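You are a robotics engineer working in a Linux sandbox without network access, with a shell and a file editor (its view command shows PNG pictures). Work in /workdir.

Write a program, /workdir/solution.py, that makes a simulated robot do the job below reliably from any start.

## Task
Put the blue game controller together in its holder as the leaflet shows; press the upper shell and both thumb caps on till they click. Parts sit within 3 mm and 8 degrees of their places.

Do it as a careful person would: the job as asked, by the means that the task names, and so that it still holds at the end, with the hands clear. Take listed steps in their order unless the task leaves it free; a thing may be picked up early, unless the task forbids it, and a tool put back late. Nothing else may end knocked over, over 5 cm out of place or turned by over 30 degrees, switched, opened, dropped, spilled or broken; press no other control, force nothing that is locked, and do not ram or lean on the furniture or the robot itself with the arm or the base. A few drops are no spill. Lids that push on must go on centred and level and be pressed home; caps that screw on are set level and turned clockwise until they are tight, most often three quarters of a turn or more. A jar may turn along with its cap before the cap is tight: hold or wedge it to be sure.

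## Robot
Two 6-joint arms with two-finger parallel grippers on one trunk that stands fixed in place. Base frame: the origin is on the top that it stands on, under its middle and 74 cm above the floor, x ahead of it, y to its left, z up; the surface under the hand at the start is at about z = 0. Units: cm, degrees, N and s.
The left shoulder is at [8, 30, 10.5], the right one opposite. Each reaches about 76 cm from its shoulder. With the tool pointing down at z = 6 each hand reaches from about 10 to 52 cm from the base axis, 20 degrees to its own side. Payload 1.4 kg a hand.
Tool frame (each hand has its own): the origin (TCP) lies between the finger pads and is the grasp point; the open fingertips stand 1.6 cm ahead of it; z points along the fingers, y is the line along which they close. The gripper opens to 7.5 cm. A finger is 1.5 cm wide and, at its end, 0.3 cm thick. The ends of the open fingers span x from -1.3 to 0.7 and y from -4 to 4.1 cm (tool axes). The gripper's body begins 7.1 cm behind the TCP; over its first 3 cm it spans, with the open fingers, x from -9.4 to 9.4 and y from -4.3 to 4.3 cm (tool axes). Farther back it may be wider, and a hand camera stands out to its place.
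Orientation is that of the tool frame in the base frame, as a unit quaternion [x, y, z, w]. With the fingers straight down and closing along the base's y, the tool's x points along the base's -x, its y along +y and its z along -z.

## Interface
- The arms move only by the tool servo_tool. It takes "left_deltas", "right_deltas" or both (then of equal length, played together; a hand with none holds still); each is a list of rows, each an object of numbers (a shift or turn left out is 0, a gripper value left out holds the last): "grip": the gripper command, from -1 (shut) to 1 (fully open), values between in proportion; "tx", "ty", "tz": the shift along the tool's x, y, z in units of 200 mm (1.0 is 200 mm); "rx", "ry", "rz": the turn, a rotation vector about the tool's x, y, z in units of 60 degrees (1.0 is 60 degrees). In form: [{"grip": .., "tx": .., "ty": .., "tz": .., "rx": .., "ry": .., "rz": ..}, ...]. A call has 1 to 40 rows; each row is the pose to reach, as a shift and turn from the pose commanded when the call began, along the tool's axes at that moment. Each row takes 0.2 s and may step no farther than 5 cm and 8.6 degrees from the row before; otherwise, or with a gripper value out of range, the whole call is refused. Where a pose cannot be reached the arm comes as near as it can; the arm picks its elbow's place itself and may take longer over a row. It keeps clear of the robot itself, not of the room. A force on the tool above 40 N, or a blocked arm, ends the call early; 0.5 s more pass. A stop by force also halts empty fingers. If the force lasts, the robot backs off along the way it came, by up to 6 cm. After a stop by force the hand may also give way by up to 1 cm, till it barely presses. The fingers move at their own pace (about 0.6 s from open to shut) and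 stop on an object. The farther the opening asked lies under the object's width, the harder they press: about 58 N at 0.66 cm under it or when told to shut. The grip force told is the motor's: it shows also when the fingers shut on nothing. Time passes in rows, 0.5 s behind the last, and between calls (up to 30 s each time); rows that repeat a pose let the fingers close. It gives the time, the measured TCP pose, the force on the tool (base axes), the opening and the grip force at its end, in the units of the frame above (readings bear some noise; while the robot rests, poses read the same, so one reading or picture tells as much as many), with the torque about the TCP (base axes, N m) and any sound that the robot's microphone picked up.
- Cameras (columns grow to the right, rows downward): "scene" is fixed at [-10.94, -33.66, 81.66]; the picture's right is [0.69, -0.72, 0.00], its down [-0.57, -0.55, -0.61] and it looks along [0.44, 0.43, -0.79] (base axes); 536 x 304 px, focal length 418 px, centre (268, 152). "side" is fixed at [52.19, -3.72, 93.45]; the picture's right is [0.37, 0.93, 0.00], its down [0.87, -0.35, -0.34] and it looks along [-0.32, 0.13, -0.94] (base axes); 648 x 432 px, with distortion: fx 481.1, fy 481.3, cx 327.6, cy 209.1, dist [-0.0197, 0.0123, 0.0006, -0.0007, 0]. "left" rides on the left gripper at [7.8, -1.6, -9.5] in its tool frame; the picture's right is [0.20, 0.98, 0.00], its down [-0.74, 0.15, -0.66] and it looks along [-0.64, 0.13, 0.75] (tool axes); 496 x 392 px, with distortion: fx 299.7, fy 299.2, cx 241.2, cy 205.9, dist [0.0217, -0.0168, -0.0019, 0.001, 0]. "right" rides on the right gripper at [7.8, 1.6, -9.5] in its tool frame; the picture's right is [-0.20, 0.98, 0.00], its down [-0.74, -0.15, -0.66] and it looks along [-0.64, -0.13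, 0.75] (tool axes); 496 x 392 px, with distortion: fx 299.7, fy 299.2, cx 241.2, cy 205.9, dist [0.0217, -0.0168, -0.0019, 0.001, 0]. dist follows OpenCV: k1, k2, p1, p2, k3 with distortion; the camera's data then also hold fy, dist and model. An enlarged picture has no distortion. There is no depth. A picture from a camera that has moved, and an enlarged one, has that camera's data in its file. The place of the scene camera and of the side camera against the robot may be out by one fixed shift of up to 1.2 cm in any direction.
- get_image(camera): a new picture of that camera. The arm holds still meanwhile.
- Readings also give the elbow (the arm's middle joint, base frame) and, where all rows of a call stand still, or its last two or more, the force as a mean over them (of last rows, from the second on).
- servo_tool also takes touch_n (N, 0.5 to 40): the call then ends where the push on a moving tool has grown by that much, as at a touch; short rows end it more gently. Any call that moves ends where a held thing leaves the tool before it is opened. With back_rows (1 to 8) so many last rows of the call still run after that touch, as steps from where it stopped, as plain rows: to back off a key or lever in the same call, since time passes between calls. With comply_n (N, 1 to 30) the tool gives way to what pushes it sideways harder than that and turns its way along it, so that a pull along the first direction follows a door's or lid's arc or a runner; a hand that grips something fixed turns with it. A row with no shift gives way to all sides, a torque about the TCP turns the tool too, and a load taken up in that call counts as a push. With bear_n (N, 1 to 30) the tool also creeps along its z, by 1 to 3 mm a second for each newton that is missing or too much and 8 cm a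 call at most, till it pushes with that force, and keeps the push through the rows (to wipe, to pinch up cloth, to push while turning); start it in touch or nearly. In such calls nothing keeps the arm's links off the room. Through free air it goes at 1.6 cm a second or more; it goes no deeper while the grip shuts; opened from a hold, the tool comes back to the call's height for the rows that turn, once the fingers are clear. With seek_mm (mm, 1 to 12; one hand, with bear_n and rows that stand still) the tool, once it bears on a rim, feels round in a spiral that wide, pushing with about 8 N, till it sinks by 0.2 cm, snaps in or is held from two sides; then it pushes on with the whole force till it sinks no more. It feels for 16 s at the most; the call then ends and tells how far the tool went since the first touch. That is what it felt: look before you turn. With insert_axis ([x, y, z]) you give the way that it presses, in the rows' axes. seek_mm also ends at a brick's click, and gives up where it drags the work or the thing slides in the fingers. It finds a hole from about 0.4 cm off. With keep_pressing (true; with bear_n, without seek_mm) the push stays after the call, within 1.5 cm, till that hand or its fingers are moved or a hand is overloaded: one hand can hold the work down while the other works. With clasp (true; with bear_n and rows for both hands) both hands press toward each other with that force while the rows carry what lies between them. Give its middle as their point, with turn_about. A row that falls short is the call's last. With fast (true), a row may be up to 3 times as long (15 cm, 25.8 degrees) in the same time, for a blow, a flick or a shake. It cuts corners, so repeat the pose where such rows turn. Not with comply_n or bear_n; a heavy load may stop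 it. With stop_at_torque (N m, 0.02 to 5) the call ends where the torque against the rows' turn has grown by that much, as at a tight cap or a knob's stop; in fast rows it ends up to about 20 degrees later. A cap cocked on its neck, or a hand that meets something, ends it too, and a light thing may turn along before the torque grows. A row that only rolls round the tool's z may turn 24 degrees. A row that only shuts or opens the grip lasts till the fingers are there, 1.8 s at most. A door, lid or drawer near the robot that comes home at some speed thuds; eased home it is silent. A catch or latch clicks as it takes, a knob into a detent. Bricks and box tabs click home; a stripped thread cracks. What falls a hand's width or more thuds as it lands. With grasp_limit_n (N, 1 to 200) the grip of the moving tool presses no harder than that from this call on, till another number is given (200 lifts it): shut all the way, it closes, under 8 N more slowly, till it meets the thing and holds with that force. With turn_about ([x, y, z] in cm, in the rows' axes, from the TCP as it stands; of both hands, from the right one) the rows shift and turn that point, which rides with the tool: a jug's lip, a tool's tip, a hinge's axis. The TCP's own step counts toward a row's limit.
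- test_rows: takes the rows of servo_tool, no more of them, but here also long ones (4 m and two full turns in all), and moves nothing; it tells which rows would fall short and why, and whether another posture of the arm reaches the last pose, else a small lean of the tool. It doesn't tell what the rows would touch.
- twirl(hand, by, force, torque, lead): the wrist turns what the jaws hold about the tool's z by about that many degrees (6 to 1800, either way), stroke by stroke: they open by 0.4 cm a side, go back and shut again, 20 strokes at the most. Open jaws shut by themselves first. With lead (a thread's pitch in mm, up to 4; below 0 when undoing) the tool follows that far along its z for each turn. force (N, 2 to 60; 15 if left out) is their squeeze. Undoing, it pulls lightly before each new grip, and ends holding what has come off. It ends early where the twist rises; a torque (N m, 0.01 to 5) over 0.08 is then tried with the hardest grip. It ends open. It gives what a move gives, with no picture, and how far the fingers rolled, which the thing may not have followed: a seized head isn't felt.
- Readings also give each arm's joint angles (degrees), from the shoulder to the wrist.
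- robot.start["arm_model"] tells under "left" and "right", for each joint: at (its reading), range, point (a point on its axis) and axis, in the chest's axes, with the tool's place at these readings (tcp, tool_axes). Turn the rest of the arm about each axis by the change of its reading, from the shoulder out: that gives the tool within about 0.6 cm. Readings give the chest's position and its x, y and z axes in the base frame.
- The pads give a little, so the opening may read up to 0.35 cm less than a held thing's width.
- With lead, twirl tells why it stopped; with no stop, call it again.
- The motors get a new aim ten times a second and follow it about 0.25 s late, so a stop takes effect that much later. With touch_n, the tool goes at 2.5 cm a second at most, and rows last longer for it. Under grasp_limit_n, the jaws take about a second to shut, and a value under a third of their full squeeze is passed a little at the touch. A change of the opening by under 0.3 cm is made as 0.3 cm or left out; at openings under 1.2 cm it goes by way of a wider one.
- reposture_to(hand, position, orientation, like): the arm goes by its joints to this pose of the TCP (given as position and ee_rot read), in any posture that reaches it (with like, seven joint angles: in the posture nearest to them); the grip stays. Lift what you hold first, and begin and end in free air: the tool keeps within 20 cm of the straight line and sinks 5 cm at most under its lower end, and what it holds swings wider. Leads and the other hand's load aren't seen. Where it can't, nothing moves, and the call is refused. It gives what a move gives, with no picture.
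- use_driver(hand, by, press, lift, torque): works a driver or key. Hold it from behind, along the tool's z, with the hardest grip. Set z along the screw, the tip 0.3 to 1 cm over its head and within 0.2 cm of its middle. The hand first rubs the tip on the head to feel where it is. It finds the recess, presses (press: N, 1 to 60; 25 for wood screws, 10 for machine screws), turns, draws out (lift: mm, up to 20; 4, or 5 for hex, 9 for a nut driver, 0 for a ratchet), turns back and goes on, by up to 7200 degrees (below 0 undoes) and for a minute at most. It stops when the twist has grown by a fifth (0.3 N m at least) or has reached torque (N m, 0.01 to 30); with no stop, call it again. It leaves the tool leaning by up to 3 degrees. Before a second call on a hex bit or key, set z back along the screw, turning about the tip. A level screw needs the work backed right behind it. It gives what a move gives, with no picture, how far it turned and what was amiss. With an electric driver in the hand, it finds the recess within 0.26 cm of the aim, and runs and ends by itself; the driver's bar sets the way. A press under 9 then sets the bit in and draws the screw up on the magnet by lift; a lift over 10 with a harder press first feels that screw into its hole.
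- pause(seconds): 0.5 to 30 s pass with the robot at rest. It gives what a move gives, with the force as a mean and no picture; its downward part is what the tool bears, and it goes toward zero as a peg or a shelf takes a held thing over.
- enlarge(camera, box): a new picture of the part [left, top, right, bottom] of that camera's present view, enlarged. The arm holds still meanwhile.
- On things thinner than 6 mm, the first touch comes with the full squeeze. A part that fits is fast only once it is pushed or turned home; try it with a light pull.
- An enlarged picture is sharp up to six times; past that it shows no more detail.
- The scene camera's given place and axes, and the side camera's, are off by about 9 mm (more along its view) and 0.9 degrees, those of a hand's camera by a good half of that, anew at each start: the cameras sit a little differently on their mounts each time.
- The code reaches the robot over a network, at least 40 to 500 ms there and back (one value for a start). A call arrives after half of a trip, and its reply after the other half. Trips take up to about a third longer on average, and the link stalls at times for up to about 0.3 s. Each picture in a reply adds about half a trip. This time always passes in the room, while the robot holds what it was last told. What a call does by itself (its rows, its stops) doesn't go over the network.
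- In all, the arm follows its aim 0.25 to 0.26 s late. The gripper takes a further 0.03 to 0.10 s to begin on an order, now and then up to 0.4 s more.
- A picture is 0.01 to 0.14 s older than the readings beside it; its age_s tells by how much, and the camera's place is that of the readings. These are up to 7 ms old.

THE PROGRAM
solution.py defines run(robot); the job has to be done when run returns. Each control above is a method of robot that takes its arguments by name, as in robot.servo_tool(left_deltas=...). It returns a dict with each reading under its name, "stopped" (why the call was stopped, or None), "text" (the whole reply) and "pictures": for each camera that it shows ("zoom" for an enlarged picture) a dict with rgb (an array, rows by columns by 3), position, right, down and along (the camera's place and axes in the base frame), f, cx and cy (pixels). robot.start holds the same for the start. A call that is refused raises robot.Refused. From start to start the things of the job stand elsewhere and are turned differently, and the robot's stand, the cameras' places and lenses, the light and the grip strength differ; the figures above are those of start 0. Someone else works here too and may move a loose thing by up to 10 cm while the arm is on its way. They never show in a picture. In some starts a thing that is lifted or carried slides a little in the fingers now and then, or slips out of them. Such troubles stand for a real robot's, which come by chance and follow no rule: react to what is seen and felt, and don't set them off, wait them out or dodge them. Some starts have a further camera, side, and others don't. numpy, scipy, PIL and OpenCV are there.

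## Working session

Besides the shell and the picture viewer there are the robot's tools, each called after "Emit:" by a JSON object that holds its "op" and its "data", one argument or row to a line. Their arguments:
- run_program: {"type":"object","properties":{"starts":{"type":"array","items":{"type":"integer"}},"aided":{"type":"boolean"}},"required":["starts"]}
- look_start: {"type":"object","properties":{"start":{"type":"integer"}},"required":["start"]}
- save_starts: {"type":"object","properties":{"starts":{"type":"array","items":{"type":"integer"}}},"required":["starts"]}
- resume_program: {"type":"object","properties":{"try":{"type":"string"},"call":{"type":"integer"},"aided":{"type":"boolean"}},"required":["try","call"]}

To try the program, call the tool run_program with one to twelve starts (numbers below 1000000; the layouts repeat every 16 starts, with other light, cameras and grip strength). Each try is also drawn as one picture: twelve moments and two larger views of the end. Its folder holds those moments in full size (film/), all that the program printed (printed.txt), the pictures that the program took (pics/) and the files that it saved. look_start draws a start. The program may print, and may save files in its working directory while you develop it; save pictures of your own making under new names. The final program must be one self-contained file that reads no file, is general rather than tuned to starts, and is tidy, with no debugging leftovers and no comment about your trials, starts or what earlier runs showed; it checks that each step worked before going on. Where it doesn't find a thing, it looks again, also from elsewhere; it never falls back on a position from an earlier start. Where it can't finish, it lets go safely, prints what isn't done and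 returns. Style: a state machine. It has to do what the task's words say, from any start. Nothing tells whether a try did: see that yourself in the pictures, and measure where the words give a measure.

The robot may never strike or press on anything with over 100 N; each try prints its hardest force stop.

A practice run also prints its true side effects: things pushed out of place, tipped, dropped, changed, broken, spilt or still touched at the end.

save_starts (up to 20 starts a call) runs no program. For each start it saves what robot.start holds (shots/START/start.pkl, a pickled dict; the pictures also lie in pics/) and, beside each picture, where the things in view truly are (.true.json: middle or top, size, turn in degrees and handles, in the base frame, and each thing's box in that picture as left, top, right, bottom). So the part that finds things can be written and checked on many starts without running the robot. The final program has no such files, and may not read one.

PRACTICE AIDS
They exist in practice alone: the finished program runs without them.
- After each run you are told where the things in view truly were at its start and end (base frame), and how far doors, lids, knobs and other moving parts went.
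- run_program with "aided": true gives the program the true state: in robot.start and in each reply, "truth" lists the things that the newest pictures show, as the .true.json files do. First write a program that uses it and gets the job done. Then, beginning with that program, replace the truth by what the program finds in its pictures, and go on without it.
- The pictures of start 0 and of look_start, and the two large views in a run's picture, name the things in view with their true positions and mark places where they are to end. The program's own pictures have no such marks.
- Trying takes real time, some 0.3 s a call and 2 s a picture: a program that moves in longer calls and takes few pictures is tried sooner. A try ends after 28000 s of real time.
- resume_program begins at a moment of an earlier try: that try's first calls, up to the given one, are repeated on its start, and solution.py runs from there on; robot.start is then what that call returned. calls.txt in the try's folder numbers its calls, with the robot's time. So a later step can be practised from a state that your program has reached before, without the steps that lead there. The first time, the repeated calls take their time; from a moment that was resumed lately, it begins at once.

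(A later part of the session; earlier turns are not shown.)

```bash
cd /workdir && cat src/e_arm.py src/f_room.py src/g_parts.py
```

```text
# ---------------------------------------------------------------- arms and hands

DOWN = pose(rotation=np.diag([-1.0, 1.0, -1.0]))
FINGER_TIP, FULL_OPENING = 1.6, 7.5
RAIL = np.array(list(itertools.product(np.linspace(-9.4, 0.7, 6), (-4.3, -2, 0, 2, 4.3), (-7.1, -10))))
WRIST_MOTOR = np.array(list(itertools.product((0, 3, 5.9), (-3, 0, 3), (-3, 3))))
FINGER_EDGE = np.array([(x, min(0.2 + 0.27 * depth, 2.4) if depth < 6 else 2.4, FINGER_TIP - depth)
                        for depth in (0, 0.6, 1.3, 2.1, 3.1, 4.3, 6.4, 8.7)
                        for x in np.linspace(0.7, -0.44 - depth, 4)])


def raised(T, by):
    return pose((0, 0, by)) @ T


def backed(tool, rise):
    """A tool pose drawn back along the fingers until it has risen by so much."""
    return tool @ pose((0, 0, rise / tool[2, 2]))


def line(start, goal, pace):
    """Poses on the straight way to a goal, `pace` cm apart at most."""
    step = step_between(start, goal)
    count = int(max(norm(step[:3]) / pace, norm(step[3:]) / 8.0)) + 1
    return [nudged(start, step * k / count) for k in range(1, count + 1)]


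class Arm:
    """Kinematics of one arm, and balls that enclose it."""

    def __init__(self, start, side):
        model = start["arm_model"][side]
        chest = pose(start["chest position"], np.array(start["chest axes"]).T)
        self.moving = [k for k, (low, high) in enumerate(model["range"]) if high > low]
        self.at, self.range, points, axes = (np.array(model[key], float)[self.moving]
                                             for key in ("at", "range", "point", "axis"))
        self.points = apply(chest, points)
        self.axes = axes @ chest[:3, :3].T / np.linalg.norm(axes, axis=1)[:, None]
        self.tool = chest @ pose(model["tcp"], Rotation.from_matrix(np.array(model["tool_axes"]).T).as_matrix())
        self.base = self.points[0, :2]
        camera = View(start["pictures"][side]).pose
        self.camera = inv(reading_of(start, side)) @ camera

    def chain(self, joints):
        """The tool's pose, and a point on each joint's axis with that axis."""
        R, shift, points, axes = np.eye(3), np.zeros(3), [], []
        for angle, point, axis in zip(joints - self.at, self.points, self.axes):
            points.append(R @ point + shift)
            axes.append(R @ axis)
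            R = R @ turn(axis * angle)
            shift = points[-1] - R @ point
        return pose(shift, R) @ self.tool, np.array(points), np.array(axes)

    def bearing(self, T):
        """Direction in which the wrist stands out from the base when the tool is at T."""
        wrist = apply(T, apply(inv(self.tool), self.points[-1]))[:2] - self.base
        return np.degrees(np.arctan2(wrist[1], wrist[0]))

    def distance(self, T):
        return norm(T[:2, 3] - self.base)

    def solve(self, T, margin=3.0):
        """Joint angles that put the tool at T, or None."""
        if not 8 < self.distance(T) < 68:
            return None
        joints = self.at.copy()
        swing = wrap(self.bearing(T) - self.bearing(self.tool))
        joints[0] += swing * self.axes[0, 2]
        joints[-1] = wrap(joints[-1] + (yaw_of(T @ inv(self.tool)) - swing) * self.axes[-1, 2])
        if abs(joints[-1]) > self.range[-1, 1] + 30:
            return None
        weights = np.array([1, 1, 1, 0.35, 0.35, 0.35])
        for _ in range(14):
            joints = np.clip(joints, self.range[:, 0] + margin, self.range[:, 1] - margin)
            tool, points, axes = self.chain(joints)
            miss = weights * np.r_[T[:3, 3] - tool[:3, 3],
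                                   np.degrees(cv2.Rodrigues(T[:3, :3] @ tool[:3, :3].T)[0].ravel())]
            if norm(miss) < 0.05:
                return joints
            J = weights[:, None] * np.vstack([np.radians(np.cross(axes, tool[:3, 3] - points)).T, axes.T])
            step = np.linalg.solve(J.T @ J + 2e-4 * np.eye(6), J.T @ miss)
            joints = joints + step * min(1.0, 30 / np.abs(step).max())
        return None

    def balls(self, joints, opening, tool=None):
        """Rows of x, y, z and radius that outline the arm and its hand."""
        model, points, axes = self.chain(joints)
        share = np.linspace(0, 1, 6)[:, None]
        links = np.vstack([points[1] + share[2:] * (points[2] - points[1]), points[2] + share * (points[3] - points[2])])
        wrist = pose(points[4], np.c_[axes[4], np.cross(axes[5], axes[4]), axes[5]])
        fingers = FINGER_EDGE + (0, opening / 2, 0)
        hand = np.vstack([self.camera[:3, 3] - 1.1 * self.camera[:3, 2], RAIL, fingers, fingers * (1, -1, 1)])
        centres = np.vstack([links, apply(model if tool is None else tool, hand), apply(wrist, WRIST_MOTOR)])
        return np.c_[centres, np.r_[np.full(len(links), 4.6), 2.0, np.zeros(len(centres) - len(links) - 1)]]


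def reading_of(reply, side):
    return pose(reply[side + "_position"], Rotation.from_quat(reply[side + "_ee_rot"]).as_matrix())


class Camera:
    def __init__(self, robot, name):
        self.robot, self.name = robot, name
        self.lens = View(robot.start["pictures"][name])
        self.doubt = np.array([0.7, 1.0, 1.0])

    def look(self, at=None, size=None):
        """The whole view, or `size` cm around a point enlarged."""
        if at is None:
            return View(self.robot.get_image(camera=self.name)["pictures"][self.name], self.lens.pose)
        return View(self.robot.enlarge(camera=self.name, box=self.lens.box(at, size))["pictures"]["zoom"], self.lens.pose)

    def in_front(self):
        """Placed meshes that belong to the camera's own carrier."""
        return []

    def anchor(self, seen, truth):
        """Put the camera's pose right by a thing that a fit has placed at `seen`."""
        self.lens.pose = truth @ inv(seen.pose) @ self.lens.pose


class Hand(Camera):
    """One hand with its camera.

    The readings are some millimetres and degrees off.  `error` is the step that puts them right,
    as far as the pictures have told, in axes that swing with the arm; `doubt` is how unsure the
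    height and the two tilts still are.  `pose` is the reading put right.
    """

    def __init__(self, robot, name):
        super().__init__(robot, name)
        self.arm = Arm(robot.start, name)
        self.mount, self.calibrated = self.arm.camera, False
        self.error, self.doubt = np.zeros(6), np.array([0.5, 3.0, 3.0])
        self.joints = np.array(robot.start[name + "_joint angles"], float)[self.arm.moving]
        self.note(robot.start)
        self.home = self.aim = self.read

    def note(self, reply):
        joints = np.array(reply[self.name + "_joint angles"], float)[self.arm.moving]
        grown = np.hypot(self.doubt, norm(joints - self.joints) * np.array([0.006, 0.02, 0.02]))
        self.doubt = np.maximum(self.doubt, np.minimum(grown, (0.4, 1.2, 1.2)))
        self.reply, self.joints = reply, joints
        self.read = reading_of(reply, self.name)
        self.opening = float(reply[self.name + "_width"])
        self.force = np.array(reply[self.name + "_ft_force"], float)

    def swing(self, T):
        return np.kron(np.eye(2), turn((0, 0, self.arm.bearing(T))))

    def put_right(self, reading):
        return nudged(reading, self.swing(reading) @ self.error)

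    @property
    def pose(self):
        return self.put_right(self.read)

    def reading_for(self, T):
        rough = nudged(T, -self.swing(T) @ self.error)
        return nudged(T, -self.swing(rough) @ self.error)

    def anchor(self, seen, truth):
        self.error = self.swing(self.read).T @ step_between(self.read, truth @ inv(seen.pose) @ self.pose)
        self.doubt = np.minimum(self.doubt, np.maximum(3 * seen.doubt[2:5], (0.08, 0.3, 0.3)))

    # ------------------------------------------------ moving

    def play(self, poses, opening=None, gain=1.0, **options):
        """Run through poses, one a row, and give the reason for a stop.

        The soft joints lag behind `aim`, the reading that they were last sent to.  `gain` is the
        share of that lag which is made up for: none where the hand touches something.
        """
        self.aim = nudged(self.aim, gain * step_between(self.aim, self.read))
        readings = [self.reading_for(T) for T in poses]
        readings = line(self.aim, readings[0], 4.5) + readings[1:]
        for first in range(0, len(readings), 40):
            rows = []
            for T in readings[first:first + 40]:
                move = inv(self.aim) @ T
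                values = np.r_[move[:3, 3] / 20, turn_vector(move) / 60]
                rows.append(dict(zip(("tx", "ty", "tz", "rx", "ry", "rz"), values.tolist())))
                if opening is not None:
                    rows[-1]["grip"] = float(np.clip(2 * opening / FULL_OPENING - 1, -1, 1))
            self.note(self.robot.servo_tool(**{self.name + "_deltas": rows}, **options))
            self.aim = self.read if self.reply["stopped"] or "bear_n" in options else T
            if self.reply["stopped"]:
                return self.reply["stopped"]
        return None

    def go(self, goal, opening=None, pace=3.0, gain=1.0, **options):
        start = nudged(self.aim, gain * step_between(self.aim, self.read))
        return self.play(line(self.put_right(start), goal, pace), opening, gain, **options)

    def settle(self, goal, within=0.1, pace=3.0):
        """Go to a pose, and make up for the joints' friction in further small moves."""
        stopped = self.go(goal, pace=pace, gain=0.7)
        for _ in range(3):
            miss = step_between(self.pose, goal)
            if stopped or norm(miss[:3]) + norm(miss[3:]) / 15 < within or self.force[2] > 7:
                break
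            stopped = self.go(goal, gain=0.6)
        return stopped

    def set_fingers(self, opening, **options):
        self.play([self.put_right(self.aim)], opening, 0.0, **options)

    # ------------------------------------------------ looking

    def look(self, at=None, size=None):
        self.lens.pose = self.pose @ self.mount
        return super().look(at, size)

    def in_front(self):
        return [(finger_mesh(self.opening), self.pose)]

    def calibrate(self):
        """Find out from the fingers in the picture how the camera sits on its mount."""
        mesh, tool = self.in_front()[0]
        views = [self.look(), self.look(apply(tool, (-1, 0, -1)), self.opening + 3)]
        guesses = [pose(views[0].pose[:3, 2] * depth) @ tool for depth in np.arange(-1.2, 1.3, 0.3)]
        fits = [Fit(views[:1], mesh, T, (0.5, 0.5, 0.5, 0.4, 0.4, 0.4), reach=6)
                for _, T in sweep(views[0], mesh, guesses, 1.3, keep=3)]
        rough = max(fits, key=lambda fit: fit.score).pose
        fit = Fit(views, mesh, pose(rough[:3, 3], tool[:3, :3]), (0.5, 0.5, 0.5, 0.1, 0.1, 0.1), reach=5, start=rough)
        if fit.score > 0.4:
            self.mount, self.calibrated = inv(fit.pose) @ views[0].pose, True


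# ---------------------------------------------------------------- what is in the way

class Solid:
    """A convex obstacle: the hull of some corners."""

    def __init__(self, corners):
        planes = np.unique(ConvexHull(corners).equations.round(5), axis=0)
        self.normals, self.offsets = planes[:, :3], -planes[:, 3]

    def gaps(self, points):
        return (points @ self.normals.T - self.offsets).max(-1)

    def hides(self, eye, points, margin):
        """Whether the line of sight to each point comes closer than `margin`."""
        outside = self.normals @ eye - self.offsets - margin
        rate = (points - eye) @ self.normals.T
        share = -outside / np.where(np.abs(rate) < 1e-6, 1e-6, rate)
        enters = np.where(rate <= -1e-6, share, 0).max(-1)
        leaves = np.where(rate > -1e-6, share, 1).min(-1)
        return np.maximum(enters, 0) < np.minimum(leaves, 1)


def block(T, low, high):
    return Solid(apply(T, list(itertools.product(*zip(low, high)))))


def bounds(mesh, T):
    return block(T, mesh.points.min(0) - (0, 0, 3), mesh.points.max(0))


def furniture(holder):
    """The fixed things of the station, which is laid out round the holder: the two leaflet
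    stands and the side wall; and on the robot's own stand the camera pole."""
    section = [(15.2, -5), (27.3, 26.5), (37, 26.5), (37, -5)]
    stands = [Solid(apply(holder, [(middle + x, y, z) for x in (-21, 21) for y, z in section])) for middle in (0, 62)]
    return stands + [block(holder, (-60, -99, -9), (-33.5, 99, 150)), block(np.eye(4), (-4.5, -4.5, -9), (4.5, 4.5, 40))]


def gripper_solids(tool, opening):
    fingers = np.split(apply(tool, finger_mesh(opening).points), 2)
    return [Solid(finger) for finger in fingers] + [block(tool, (-9.4, -6.2, -12), (0.2, 6.2, -6))]


class Room:
    """Judges poses and finds routes for one hand."""

    def __init__(self, hand, other_hand, fixed, loose):
        self.hand, self.arm, self.fixed, self.loose = hand, hand.arm, fixed, loose
        self.other = other_hand.arm.balls(other_hand.joints, FULL_OPENING)[::2]

    def gaps(self, joints, tool, opening):
        """The least gaps in cm to the fixed and to the loose things."""
        balls = self.arm.balls(joints, opening, tool)
        apart = cdist(balls[:, :3], self.other[:, :3]) - balls[:, 3:] - self.other[:, 3]
        above = (balls[:, 2] - balls[:, 3])[balls[:, 3] > 0]
        fixed, loose = ([(thing.gaps(balls[:, :3]) - balls[:, 3]).min() for thing in things]
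                        for things in (self.fixed, self.loose))
        return min([apart.min() - 2, above.min() + 1] + fixed), min([9.0] + loose)

    def cost(self, tool, opening, rise):
        """How awkward it is to come down on a tool pose from `rise` above it; inf if it can't be done."""
        total = 0.0
        for T in (tool, backed(tool, rise)):
            joints = self.arm.solve(T)
            if joints is None:
                return np.inf
            fixed, loose = self.gaps(joints, T, opening)
            if fixed < 0.3:
                return np.inf
            spare = np.minimum(joints - self.arm.range[:, 0], self.arm.range[:, 1] - joints).min()
            total += (max(3.0 - fixed, 0) ** 3 + 20 * max(0.8 - loose, 0) ** 2 + (max(12 - spare, 0) / 5) ** 2
                      + (joints[-1] / 120) ** 2 + (max(20 - joints[2], 0) / 5) ** 2)
        return total

    def leg(self, first, second):
        """Poses and joint angles on the way between two (pose, joints) stops, at an even climb."""
        (A, a), (B, b) = first, second
        count = 1
        while True:
            shares = np.arange(count + 1) / count
            joints = [a + share * (b - a) for share in shares]
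            poses = [self.arm.chain(q)[0] for q in joints]
            ends = step_between(poses[0], A), step_between(poses[-1], B)
            poses = [nudged(T, ends[0] + share * (ends[1] - ends[0])) for T, share in zip(poses, shares)]
            for T, share in zip(poses, shares):
                T[2, 3] = A[2, 3] + share * (B[2, 3] - A[2, 3])
            steps = [step_between(S, T) for S, T in zip(poses, poses[1:])]
            excess = max(max(norm(s[:3]) / 3.5, norm(s[3:]) / 7.5) for s in steps)
            if excess <= 1:
                return list(zip(poses, joints))[1:]
            count = int(count * excess) + 1

    def route(self, goal, opening):
        """Poses that lead to the goal clear of the fixed things, or None."""
        ends = [(self.hand.pose, self.hand.joints), (goal, self.arm.solve(goal, margin=0.0))]
        if ends[1][1] is None:
            return None
        needed = min([1.5] + [self.gaps(joints, T, opening)[0] - 0.3 for T, joints in ends])
        height = max(T[2, 3] for T, _ in ends)
        bearings = [self.arm.bearing(T) for T, _ in ends]
        rolls = [joints[-1] for _, joints in ends]
        detours = [()]
        for radius in (34, 28, 40):
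            first, last = ((radius, bearing, roll) for bearing, roll in zip(bearings, rolls))
            detours += [(first,), (last,), (first, last)]
            for bearing in (np.mean(bearings), -20, -40):
                detours += [((radius, bearing, 0),), (first, (radius, bearing, rolls[0]), (radius, bearing, rolls[1]), last)]
        for detour in detours:
            vias = [self.waypoint(*via, height) for via in detour]
            stops = [ends[0], *((T, self.arm.solve(T, margin=0.0)) for T in vias), ends[1]]
            if any(joints is None for _, joints in stops):
                continue
            way = [step for pair in zip(stops, stops[1:]) for step in self.leg(*pair)]
            if all(self.gaps(joints, T, opening)[0] >= needed for T, joints in way):
                return [T for T, _ in way]
        return None

    def waypoint(self, radius, bearing, roll, height):
        """The tool pointing straight down from a wrist at this radius and bearing."""
        wrist = apply(inv(self.arm.tool), self.arm.points[-1])
        return (flat(*self.arm.base, height, bearing) @ flat(radius, yaw=roll * self.arm.axes[-1, 2])
                @ DOWN @ pose((-wrist[0], -wrist[1], 0)))



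# ---------------------------------------------------------------- the parts and how they are held

class Hold:
    """A way to hold a part: the tool's yaw against it, the width between the pads, the height
    of the fingertips above its underside and the middle of the pinch."""

    def __init__(self, yaw, width, tip, middle=(0.0, 0.0)):
        self.yaw, self.width, self.tip, self.middle = yaw, width, tip, middle

    def tool(self, lean=0.0, cant=0.0):
        """The tool's pose in the part's frame.  A lean points the fingers away from the hand
        camera, a cant tips them sideways."""
        tool = DOWN @ pose(rotation=turn((0, -lean, 0)))
        corners = apply(tool, [(0.7, 0, FINGER_TIP), (-0.44, 0, FINGER_TIP)])
        pinch = corners[:, 0].mean() + 0.1 - 0.011 * lean
        return (flat(*self.middle, self.tip, self.yaw) @ pose(rotation=turn((cant, 0, 0)))
                @ pose((-pinch, 0, -corners[:, 2].min())) @ tool)


class Part:
    """A part of the controller.

    It looks the same after a turn by `period`.  From above it shows as a patch of `tint` whose
    area lies within `areas`.  `seat` is its place in the holder's frame, `entry` the height above
    that at which it may first touch, and `guides` names what it is lined up with.  `holds` serve
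    to seat it, `spare_holds` only to move it about the table.  `pose` is where it lies, if known.
    """

    least_score, squeeze = 0.4, 30

    def __init__(self, name, mesh, period, tint, areas, seat, entry, guides, holds, spare_holds=(), clicks=False):
        self.name, self.mesh, self.period, self.tint, self.areas = name, mesh, period, tint, areas
        self.seat, self.entry, self.guides, self.clicks = seat, entry, guides, clicks
        self.holds, self.spare_holds = holds, list(spare_holds)
        self.round = period < 90
        self.yaws = [0.0] if self.round else np.arange(0, period, 7.5)
        self.size = np.ptp(mesh.points, axis=0)
        self.broad = self.size[0] * self.size[1] > 12
        self.middle = (mesh.points.min(0) + mesh.points.max(0)) / 2
        self.outline = np.vstack([mesh.points[mesh.lines].mean(1), mesh.points])
        self.pose = None

    def turned(self, T):
        """All the poses at which the part looks as it does at T."""
        return [T @ flat(yaw=yaw) for yaw in np.arange(0, 360, self.period)]


def controller_parts():
    """The parts in the order of the leaflet."""
    def all_round(width, tip):
        return [Hold(yaw, width, tip) for yaw in (90, 60, 120, 30, 150)]

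    def motor(name, mesh, x):
        return Part(name, mesh, 15, "warm", (0.7, 16), flat(x, -2.36, FLOOR), 0.62, shell, all_round(1.98, 1.2))

    def cap(name, x):
        return Part(name, cap_shape, 15, "dark", (1.2, 16), board @ flat(x, 0, 1.29), 0.8,
                    ("board", "upper shell", "lower shell"), all_round(2.0, 0.75), clicks=True)

    shell, board, cap_shape = ("lower shell",), flat(0, 1.83, POST_TOP), cap_mesh()
    return [
        motor("red motor", motor_mesh((150, 45, 35), 0.84), -5.92),
        motor("yellow motor", motor_mesh((160, 130, 20), 0.595), 5.92),
        Part("battery", battery_mesh(), 180, "light", (4, 36), flat(0, 1.8, FLOOR), 0.35, shell,
             [Hold(90, 4.8, 0.5), Hold(0, 3.02, 0.5), Hold(180, 3.02, 0.5)]),
        Part("board", board_mesh(), 360, "green", (8, 90), board, 0.6, shell,
             [Hold(yaw, 2.4, 0.24, (0, -0.8)) for yaw in (90, 270)],
             [Hold(yaw, 1.58, 0.4, (x, 0)) for yaw in range(0, 360, 90) for x in (5, -5)]
             + [Hold(yaw, 0.42, 1.4, (x, 0)) for yaw in range(15, 360, 30) for x in (5, -5)]),
        Part("key row", key_row_mesh(), 180, "warm", (1.5, 18), board @ flat(0, 1.448, 0.255), 0.33, ("board",),
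             [Hold(90, 4.35, 0.75)], [Hold(0, 0.82, 0.7, (x, 0)) for x in (0, -1.15)]),
        Part("cross key", cross_key_mesh(), 90, "light", (1.5, 16), board @ flat(0, -0.8, 0.255), 0.33, ("board",),
             [Hold(90, 2.2, 0.8)], [Hold(45, 2.12, 0.7)]),
        Part("upper shell", upper_shell_mesh(), 360, "blue", (35, 190), flat(0, 0, RIM), 1.0, ("lower shell", "plate"),
             [Hold(yaw, 5.59, 0.7, (0, 1.83)) for yaw in (0, 180)],
             [Hold(yaw + 9 * side, 3.85, 0.7, (5.9 * side, -2.2)) for yaw in (90, 270) for side in (1, -1)],
             clicks=True),
        cap("left thumb cap", -5.0),
        cap("right thumb cap", 5.0),
    ]
```

```bash
cd /workdir && cat src/h_bench.py src/i_plan.py
```

```text
# ---------------------------------------------------------------- the bench and what lies on it

CELL, CLUTTER_HEIGHT = 0.5, 2.4
CELLS = np.stack(np.meshgrid(np.arange(4, 72, CELL), np.arange(-55, 90, CELL), [0.0], indexing="ij"), -1)[:, :, 0]
EMPTY_HOLDER = joined([(PLATE, np.eye(4)), (LOWER_SHELL, np.eye(4))])
FACING_YAW = -90.0


def at_cells(grid, points):
    index = np.round((points[..., :2] - CELLS[0, 0, :2]) / CELL).astype(int)
    return grid[tuple(np.moveaxis(np.clip(index, 0, np.array(grid.shape) - 1), -1, 0))]


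def in_sight(view, cells, solids, slant):
    """Which cells a view shows, at less than `slant` degrees from straight above."""
    pixels, depth = view.project(cells)
    eye = view.pose[:3, 3]
    shown = view.holds(pixels, 4) & (depth > 1)
    shown &= np.linalg.norm(cells[..., :2] - eye[:2], axis=-1) < eye[2] * np.tan(np.radians(slant))
    for solid in solids:
        shown[shown] = ~solid.hides(eye, cells[shown], 0.4)
    return shown


class TopView:
    """A view laid out on the table's cells, with its colours told against the table's."""

    def __init__(self, view, shown):
        colours = opponent(view.sample(view.project(CELLS)[0]))
        greenest = np.quantile(colours[shown, 1], 0.6)
        table = np.median(colours[shown & (colours[..., 1] <= greenest)], axis=0)
        light, red, yellow = np.moveaxis(colours - table, -1, 0)
        self.view, self.shown = view, shown
        self.bare = (np.hypot(red, yellow) < 0.11) & (light < 0.3)
        grey = (red > 0.08) & (yellow > -0.3)
        self.tints = {"warm": (red > 0.25) & (yellow > 0.3), "blue": yellow < -0.3,
                      "green": (red < -0.11) & (yellow > -0.2), "light": grey & (light > 0.15),
                      "dark": grey & (light < -0.22) & (yellow < 0.2)}

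    def blobs(self, tint, height):
        """Middle and area of each patch of a tint, for things of about this height."""
        mask = ndimage.binary_closing(self.tints[tint] & self.shown, np.ones((3, 3)))
        labels, count = ndimage.label(mask, np.ones((3, 3)))
        for label in range(1, count + 1):
            cells = CELLS[labels == label]
            yield self.view.on_plane(self.view.project(cells.mean(0))[0], height)[0], len(cells) * CELL ** 2


class Clutter:
    """The cells on which something stands, as one obstacle."""

    def __init__(self, taken):
        self.distance = ndimage.distance_transform_edt(~taken) * CELL

    def gaps(self, points):
        return np.maximum(at_cells(self.distance, points), points[..., 2] - CLUTTER_HEIGHT)


class Bench:
    """What is known about the holder, the parts and the table round them."""

    def __init__(self, robot):
        self.left, self.right = Hand(robot, "left"), Hand(robot, "right")
        self.cameras = [Camera(robot, name) for name in ("scene", "side") if name in robot.start["pictures"]]
        self.parts = controller_parts()
        self.built = {"plate": (PLATE, np.eye(4)), "lower shell": (LOWER_SHELL, np.eye(4))}
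        self.free, self.taken = np.zeros((2, *CELLS.shape[:2]), bool)
        self.holder = None

    # ------------------------------------------------ the holder

    def find_holder(self, camera):
        """Look for the lower shell on its plate."""
        view = camera.look()
        shown = in_sight(view, CELLS, [], 72) & (CELLS[..., 0] < 55) & (np.abs(CELLS[..., 1] - 10) < 50)
        if shown.sum() < 400:
            return False
        blobs = [(middle, area) for middle, area in TopView(view, shown).blobs("blue", RIM) if area > 30]
        fits = [self.locate(camera, EMPTY_HOLDER, middle, 3.0, FACING_YAW + np.arange(-30, 31, 5)) for middle, _ in blobs]
        best = max(fits, key=lambda fit: fit.score, default=None)
        if best is not None and best.score > 0.3:
            self.put_holder(flat(*best.pose[:2, 3], 0, yaw_of(best.pose)))
        return self.holder is not None

    def put_holder(self, T):
        self.holder, self.furniture = T, furniture(T)
        local = apply(inv(T), CELLS)
        self.table = (local[..., 0] > -31.5) & (local[..., 1] < 37)
        self.table &= np.all([solid.gaps(CELLS) > 0 for solid in self.furniture], axis=0)

    def assembly(self, names=None):
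        """The named things in the holder as one mesh, and the others as placed meshes."""
        names = list(self.built) if names is None else names
        return (joined([self.built[name] for name in names]),
                [(mesh, self.holder @ T) for name, (mesh, T) in self.built.items() if name not in names])

    def assembly_height(self):
        return self.assembly()[0].points[:, 2].max()

    def sight_holder(self, camera, view, radius):
        """Fit the holder, if the view shows it."""
        corners = apply(self.holder, OUTLINE @ np.eye(2, 3))
        if in_sight(view, corners, self.blinds(camera), 66).mean() < 0.5:
            return None
        mesh, front = self.assembly()[0], camera.in_front()
        guess = sweep(view, mesh, [self.holder @ flat(yaw=yaw) for yaw in (-6, -3, 0, 3, 6)], radius, front)
        if not guess:
            return None
        fit = close_fit([view], mesh, guess[0][1], (1, 1, *camera.doubt, 4), front)
        return fit if fit.score > 0.42 else None

    # ------------------------------------------------ the parts

    def blinds(self, camera):
        """Solids that hide the table from a camera."""
        return self.furniture + (gripper_solids(camera.pose, camera.opening) if isinstance(camera, Hand) else [])

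    @staticmethod
    def slack(camera, size, is_round):
        """How far a thing that stands on the table may seem to be off; a small one can't tell the tilt."""
        tilts = camera.doubt[1:] if size[0] * size[1] > 12 else (0.1, 0.1)
        return 1, 1, camera.doubt[0], *tilts, 0.01 if is_round else 6

    def locate(self, camera, mesh, near, radius, yaws, view=None):
        """Fit a mesh that stands on the table, at one of some yaws, within a radius of a point."""
        size = np.ptp(mesh.points, axis=0)
        view = view or camera.look((*near[:2], size[2] / 2), norm(size) + 2 * radius)
        front, middle = camera.in_front(), (mesh.points.min(0) + mesh.points.max(0)) / 2
        guesses = [flat(*near[:2], 0, yaw) @ flat(*-middle[:2]) for yaw in yaws]
        slack = self.slack(camera, size, len(yaws) == 1)
        starts = [T for _, T in sweep(view, mesh, guesses, radius, front, keep=3)] or guesses[:1]
        return max((close_fit([view], mesh, T, slack, front) for T in starts), key=lambda fit: fit.score)

    def missing(self):
        """The parts that aren't known to lie anywhere; of two that look alike only the first."""
        loose = [part for part in self.parts if part.name not in self.built]
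        return [part for k, part in enumerate(loose)
                if part.pose is None and all(part.mesh is not other.mesh for other in loose[:k])]

    def search(self, camera):
        """Look for the missing parts in a camera's view."""
        view = camera.look()
        holder = self.sight_holder(camera, view, 5.0)
        if holder is not None:
            camera.anchor(holder, self.holder)
            view.pose = self.holder @ inv(holder.pose) @ view.pose
        shown = in_sight(view, CELLS, self.blinds(camera) + [bounds(PLATE, self.holder)], 66) & self.table
        if shown.sum() < 200:
            return
        top = TopView(view, shown)
        for tint in top.tints:
            for middle, area in top.blobs(tint, 1.0):
                self.identify(camera, middle, [part for part in self.missing()
                                               if part.tint == tint and part.areas[0] <= area <= part.areas[1]])
        self.chart(camera, view)

    def identify(self, camera, middle, parts):
        """Take a closer look at a blob that may be one of some parts."""
        if not parts or any(norm(apply(part.pose, part.middle)[:2] - middle[:2]) < 2.5
                            for part in self.lying() if part.tint == parts[0].tint):
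            return
        size = max(norm(part.size) for part in parts)
        radius = 1.0 + size / 8
        view = camera.look(middle, size + 2 * radius)
        rivals = [part for part in self.parts if part.tint == parts[0].tint and part.name not in self.built
                  and (part in parts or norm(part.size - parts[0].size) < 0.1 and part.mesh is not parts[0].mesh)]
        fits = [self.locate(camera, part.mesh, middle, radius, part.yaws, view) for part in rivals]
        fit, part = max(zip(fits, rivals), key=lambda pair: pair[0].score)
        if part in parts and fit.score > part.least_score:
            part.pose = flat(*fit.pose[:2, 3], 0, yaw_of(fit.pose))

    def lying(self, but=None):
        return [part for part in self.parts if part.pose is not None and part is not but]

    # ------------------------------------------------ room on the table

    def things(self, but=None):
        """Solids round the holder and the parts."""
        return ([bounds(PLATE, self.holder), bounds(self.assembly(list(self.built)[1:])[0], self.holder)]
                + [bounds(part.mesh, part.pose) for part in self.lying(but)])

    def chart(self, camera, view):
        """Note which cells a hand's view shows bare and which taken by things that aren't known."""
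        shown = in_sight(view, CELLS, self.blinds(camera) + self.things(), 58) & self.table
        if isinstance(camera, Hand) and shown.sum() > 200:
            bare = ndimage.binary_closing(TopView(view, shown).bare | ~shown, border_value=1)
            self.free[shown], self.taken[shown] = bare[shown], ~bare[shown]

    def covered_by(self, part, margin):
        return np.zeros_like(self.free) if part is None or part.pose is None else (
            bounds(part.mesh, part.pose).gaps(CELLS) < margin)

    def room(self, hand, part=None, loose=True):
        """The obstacles for a hand that handles a part."""
        things = self.things(part) + [Clutter(self.taken & ~self.covered_by(part, 1.2) | ~self.table)] if loose else []
        return Room(hand, self.right if hand is self.left else self.left, self.furniture, things)

    def elbow_room(self, part):
        """For each cell, the distance to the nearest one on which the part can't be set down."""
        free = (self.free | self.covered_by(part, 1.2)) & self.table
        free &= np.all([thing.gaps(CELLS) > 0 for thing in self.things(part)], axis=0)
        return ndimage.distance_transform_edt(ndimage.binary_closing(free)) * CELL

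    def viewpoint(self, unseen):
        """The hand and pose that show the most of the unseen cells, and all the cells that they show."""
        cells, options = CELLS[unseen][::8], []
        for hand in (self.left, self.right):
            room = self.room(hand, loose=False)
            for (radius, height, pitch), bearing, roll in itertools.product(
                    ((14, 12, 5), (24, 12, 0), (34, 12, 0), (44, 12, 0), (24, 20, 18), (34, 20, 18)),
                    range(-80, 81, 16), (-105, -70, -35, 0, 35, 70, 105)):
                T = room.waypoint(radius, bearing, 0, height) @ pose(rotation=turn((0, -pitch, 0)) @ turn((0, 0, roll)))
                T = T @ pose(rotation=turn((0, 15 * (abs(roll) > 60), 0)))
                options.append((self.shows(hand, T, cells).sum() * (1.0 if hand is self.left else 0.6), hand, T, room))
        for gain, hand, T, room in sorted(options, key=lambda option: -option[0]):
            if gain > 12 and room.cost(T, FULL_OPENING, 0.0) < 5 and room.route(T, FULL_OPENING):
                return hand, T, self.shows(hand, T, CELLS)
        return None

    def shows(self, hand, T, cells):
        hand.lens.pose = T @ hand.mount
        return in_sight(hand.lens, cells, self.furniture[:2] + gripper_solids(T, FULL_OPENING), 55)

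    def work_area(self):
        """The cells on which parts may lie: from the side wall to the next station, within reach."""
        reach = np.min([np.linalg.norm(CELLS[..., :2] - hand.arm.base, axis=-1) for hand in (self.left, self.right)], 0)
        return self.table & (apply(inv(self.holder), CELLS)[..., 0] < 40) & (reach > 7) & (reach < 60) & (CELLS[..., 0] > 8)


# ---------------------------------------------------------------- planning a move

HOVER = 5.5


class Move:
    """One pick and place.  `grasp` is the tool's pose in the part's frame, and `spot` the pose
    on the table at which the part is set down, or None if it goes to its seat."""

    def __init__(self, cost, hand, part, hold, grasp, source, opening):
        self.cost, self.hand, self.part, self.hold = cost, hand, part, hold
        self.grasp, self.source, self.opening = grasp, source, opening
        self.spot = None


class Planner:
    """Chooses how to bring a part to its seat: at once, or by way of a free spot on the table."""

    def __init__(self, bench, part):
        self.bench, self.part = bench, part
        self.rooms = {hand: bench.room(hand, part) for hand in (bench.left, bench.right)}
        free = bench.room(bench.left, part, loose=False)
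        self.seating = {hold: free.cost(bench.holder @ part.seat @ hold.tool(), hold.width + 1, 2.0)
                        for hold in part.holds}

    def picks(self, hand, source, hold, lean=0.0, cant=0.0, extra=0.0):
        """The feasible moves that take the part from a pose with a given hold."""
        grasp, moves = hold.tool(lean, cant), []
        for T in self.part.turned(source):
            for slack, risk in ((1.6, 0.0), (0.9, 3.0)):
                opening = min(max(hold.width, 0.8) + slack, FULL_OPENING)
                cost = self.rooms[hand].cost(T @ grasp, opening, HOVER)
                if cost < np.inf:
                    moves.append(Move(cost + risk + extra, hand, self.part, hold, grasp, T, opening))
                if cost < 3:
                    break
        return moves

    def direct(self, source):
        """The best move from a pose to the seat, or None."""
        holds = [hold for hold in self.part.holds if self.seating[hold] < np.inf]
        if self.part.round:
            holds = sorted(holds, key=self.seating.get)[:1]
        moves = [move for hold in holds for move in self.picks(self.bench.left, source, hold, extra=self.seating[hold])]
        return min(moves, key=lambda move: move.cost, default=None)

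    def any_picks(self):
        """Moves that only lift the part, the least awkward first."""
        part, moves = self.part, []
        holds = part.holds[:1] if part.round else part.holds + part.spare_holds
        for lean, cant in ((0, 0), (15, 0), (27, 0), (36, 0), (15, 14), (15, -14), (32, 14), (32, -14)):
            awkward = (lean / 18) ** 2 + abs(cant) / 3
            if len(moves) > 1 and moves[1].cost < awkward:
                continue
            for hand, hold in itertools.product(self.rooms, holds):
                if not cant or hold.width < 2.3 and part.size[0] < 6:
                    offside = norm(hold.middle) / 4 * (hold not in part.holds) + (hold.width < 0.6)
                    moves += self.picks(hand, part.pose, hold, lean, cant, awkward + offside)
            moves.sort(key=lambda move: move.cost)
        return moves

    def spots(self, hand, elbow_room):
        """Free places on the table as (awkwardness, x, y), the best first."""
        cells, room = CELLS[::5, ::5], elbow_room[::5, ::5]
        reach = [np.linalg.norm(cells[..., :2] - arm.base, axis=-1) for arm in (hand.arm, self.bench.left.arm)]
        way = sum(np.linalg.norm(cells - T[:3, 3], axis=-1) for T in (self.part.pose, self.bench.holder))
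        cost = sum(((distance - 30) / 14) ** 2 for distance in reach) + way / 30
        cost += np.maximum(self.part.size[0] / 2 + 3 - room, 0) / 2
        fits = room > self.part.size[1] / 3 + 0.8
        return sorted(zip(cost[fits], *cells[fits].T[:2]))[:60]

    def relay(self, moves):
        """Give one of the moves a free spot, if possible one from which the part goes straight to its seat."""
        part, best, least = self.part, None, np.inf
        elbow_room = self.bench.elbow_room(part)
        for awkward, x, y in self.spots(moves[0].hand, elbow_room):
            for T in (flat(x, y, 0, yaw) @ flat(*-part.middle[:2]) for yaw in range(0, 360, 30)):
                room = at_cells(elbow_room, apply(T, part.outline)).min()
                base = awkward + max(2.5 - room, 0) ** 2 * 2
                if room < 0.8 or base + moves[0].cost > least - 0.5:
                    continue
                cost, k = min((base + move.cost + self.rooms[move.hand].cost(T @ move.grasp, move.opening, HOVER), k)
                              for k, move in enumerate(moves[:4]))
                if cost < least:
                    onward = self.direct(T)
                    cost += 30 + 2 * self.bench.left.arm.distance(T) if onward is None else onward.cost
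                    if cost < least:
                        best, least, spot = moves[k], cost, T
        if best is not None:
            best.spot = spot
        return best

    def choose(self, to_seat):
        direct = self.direct(self.part.pose) if to_seat else None
        if direct is not None and direct.cost < 5:
            return direct
        moves = self.any_picks()
        if direct is not None and direct.cost < moves[0].cost + 5:
            return direct
        return (self.relay(moves) if moves else None) or direct
```

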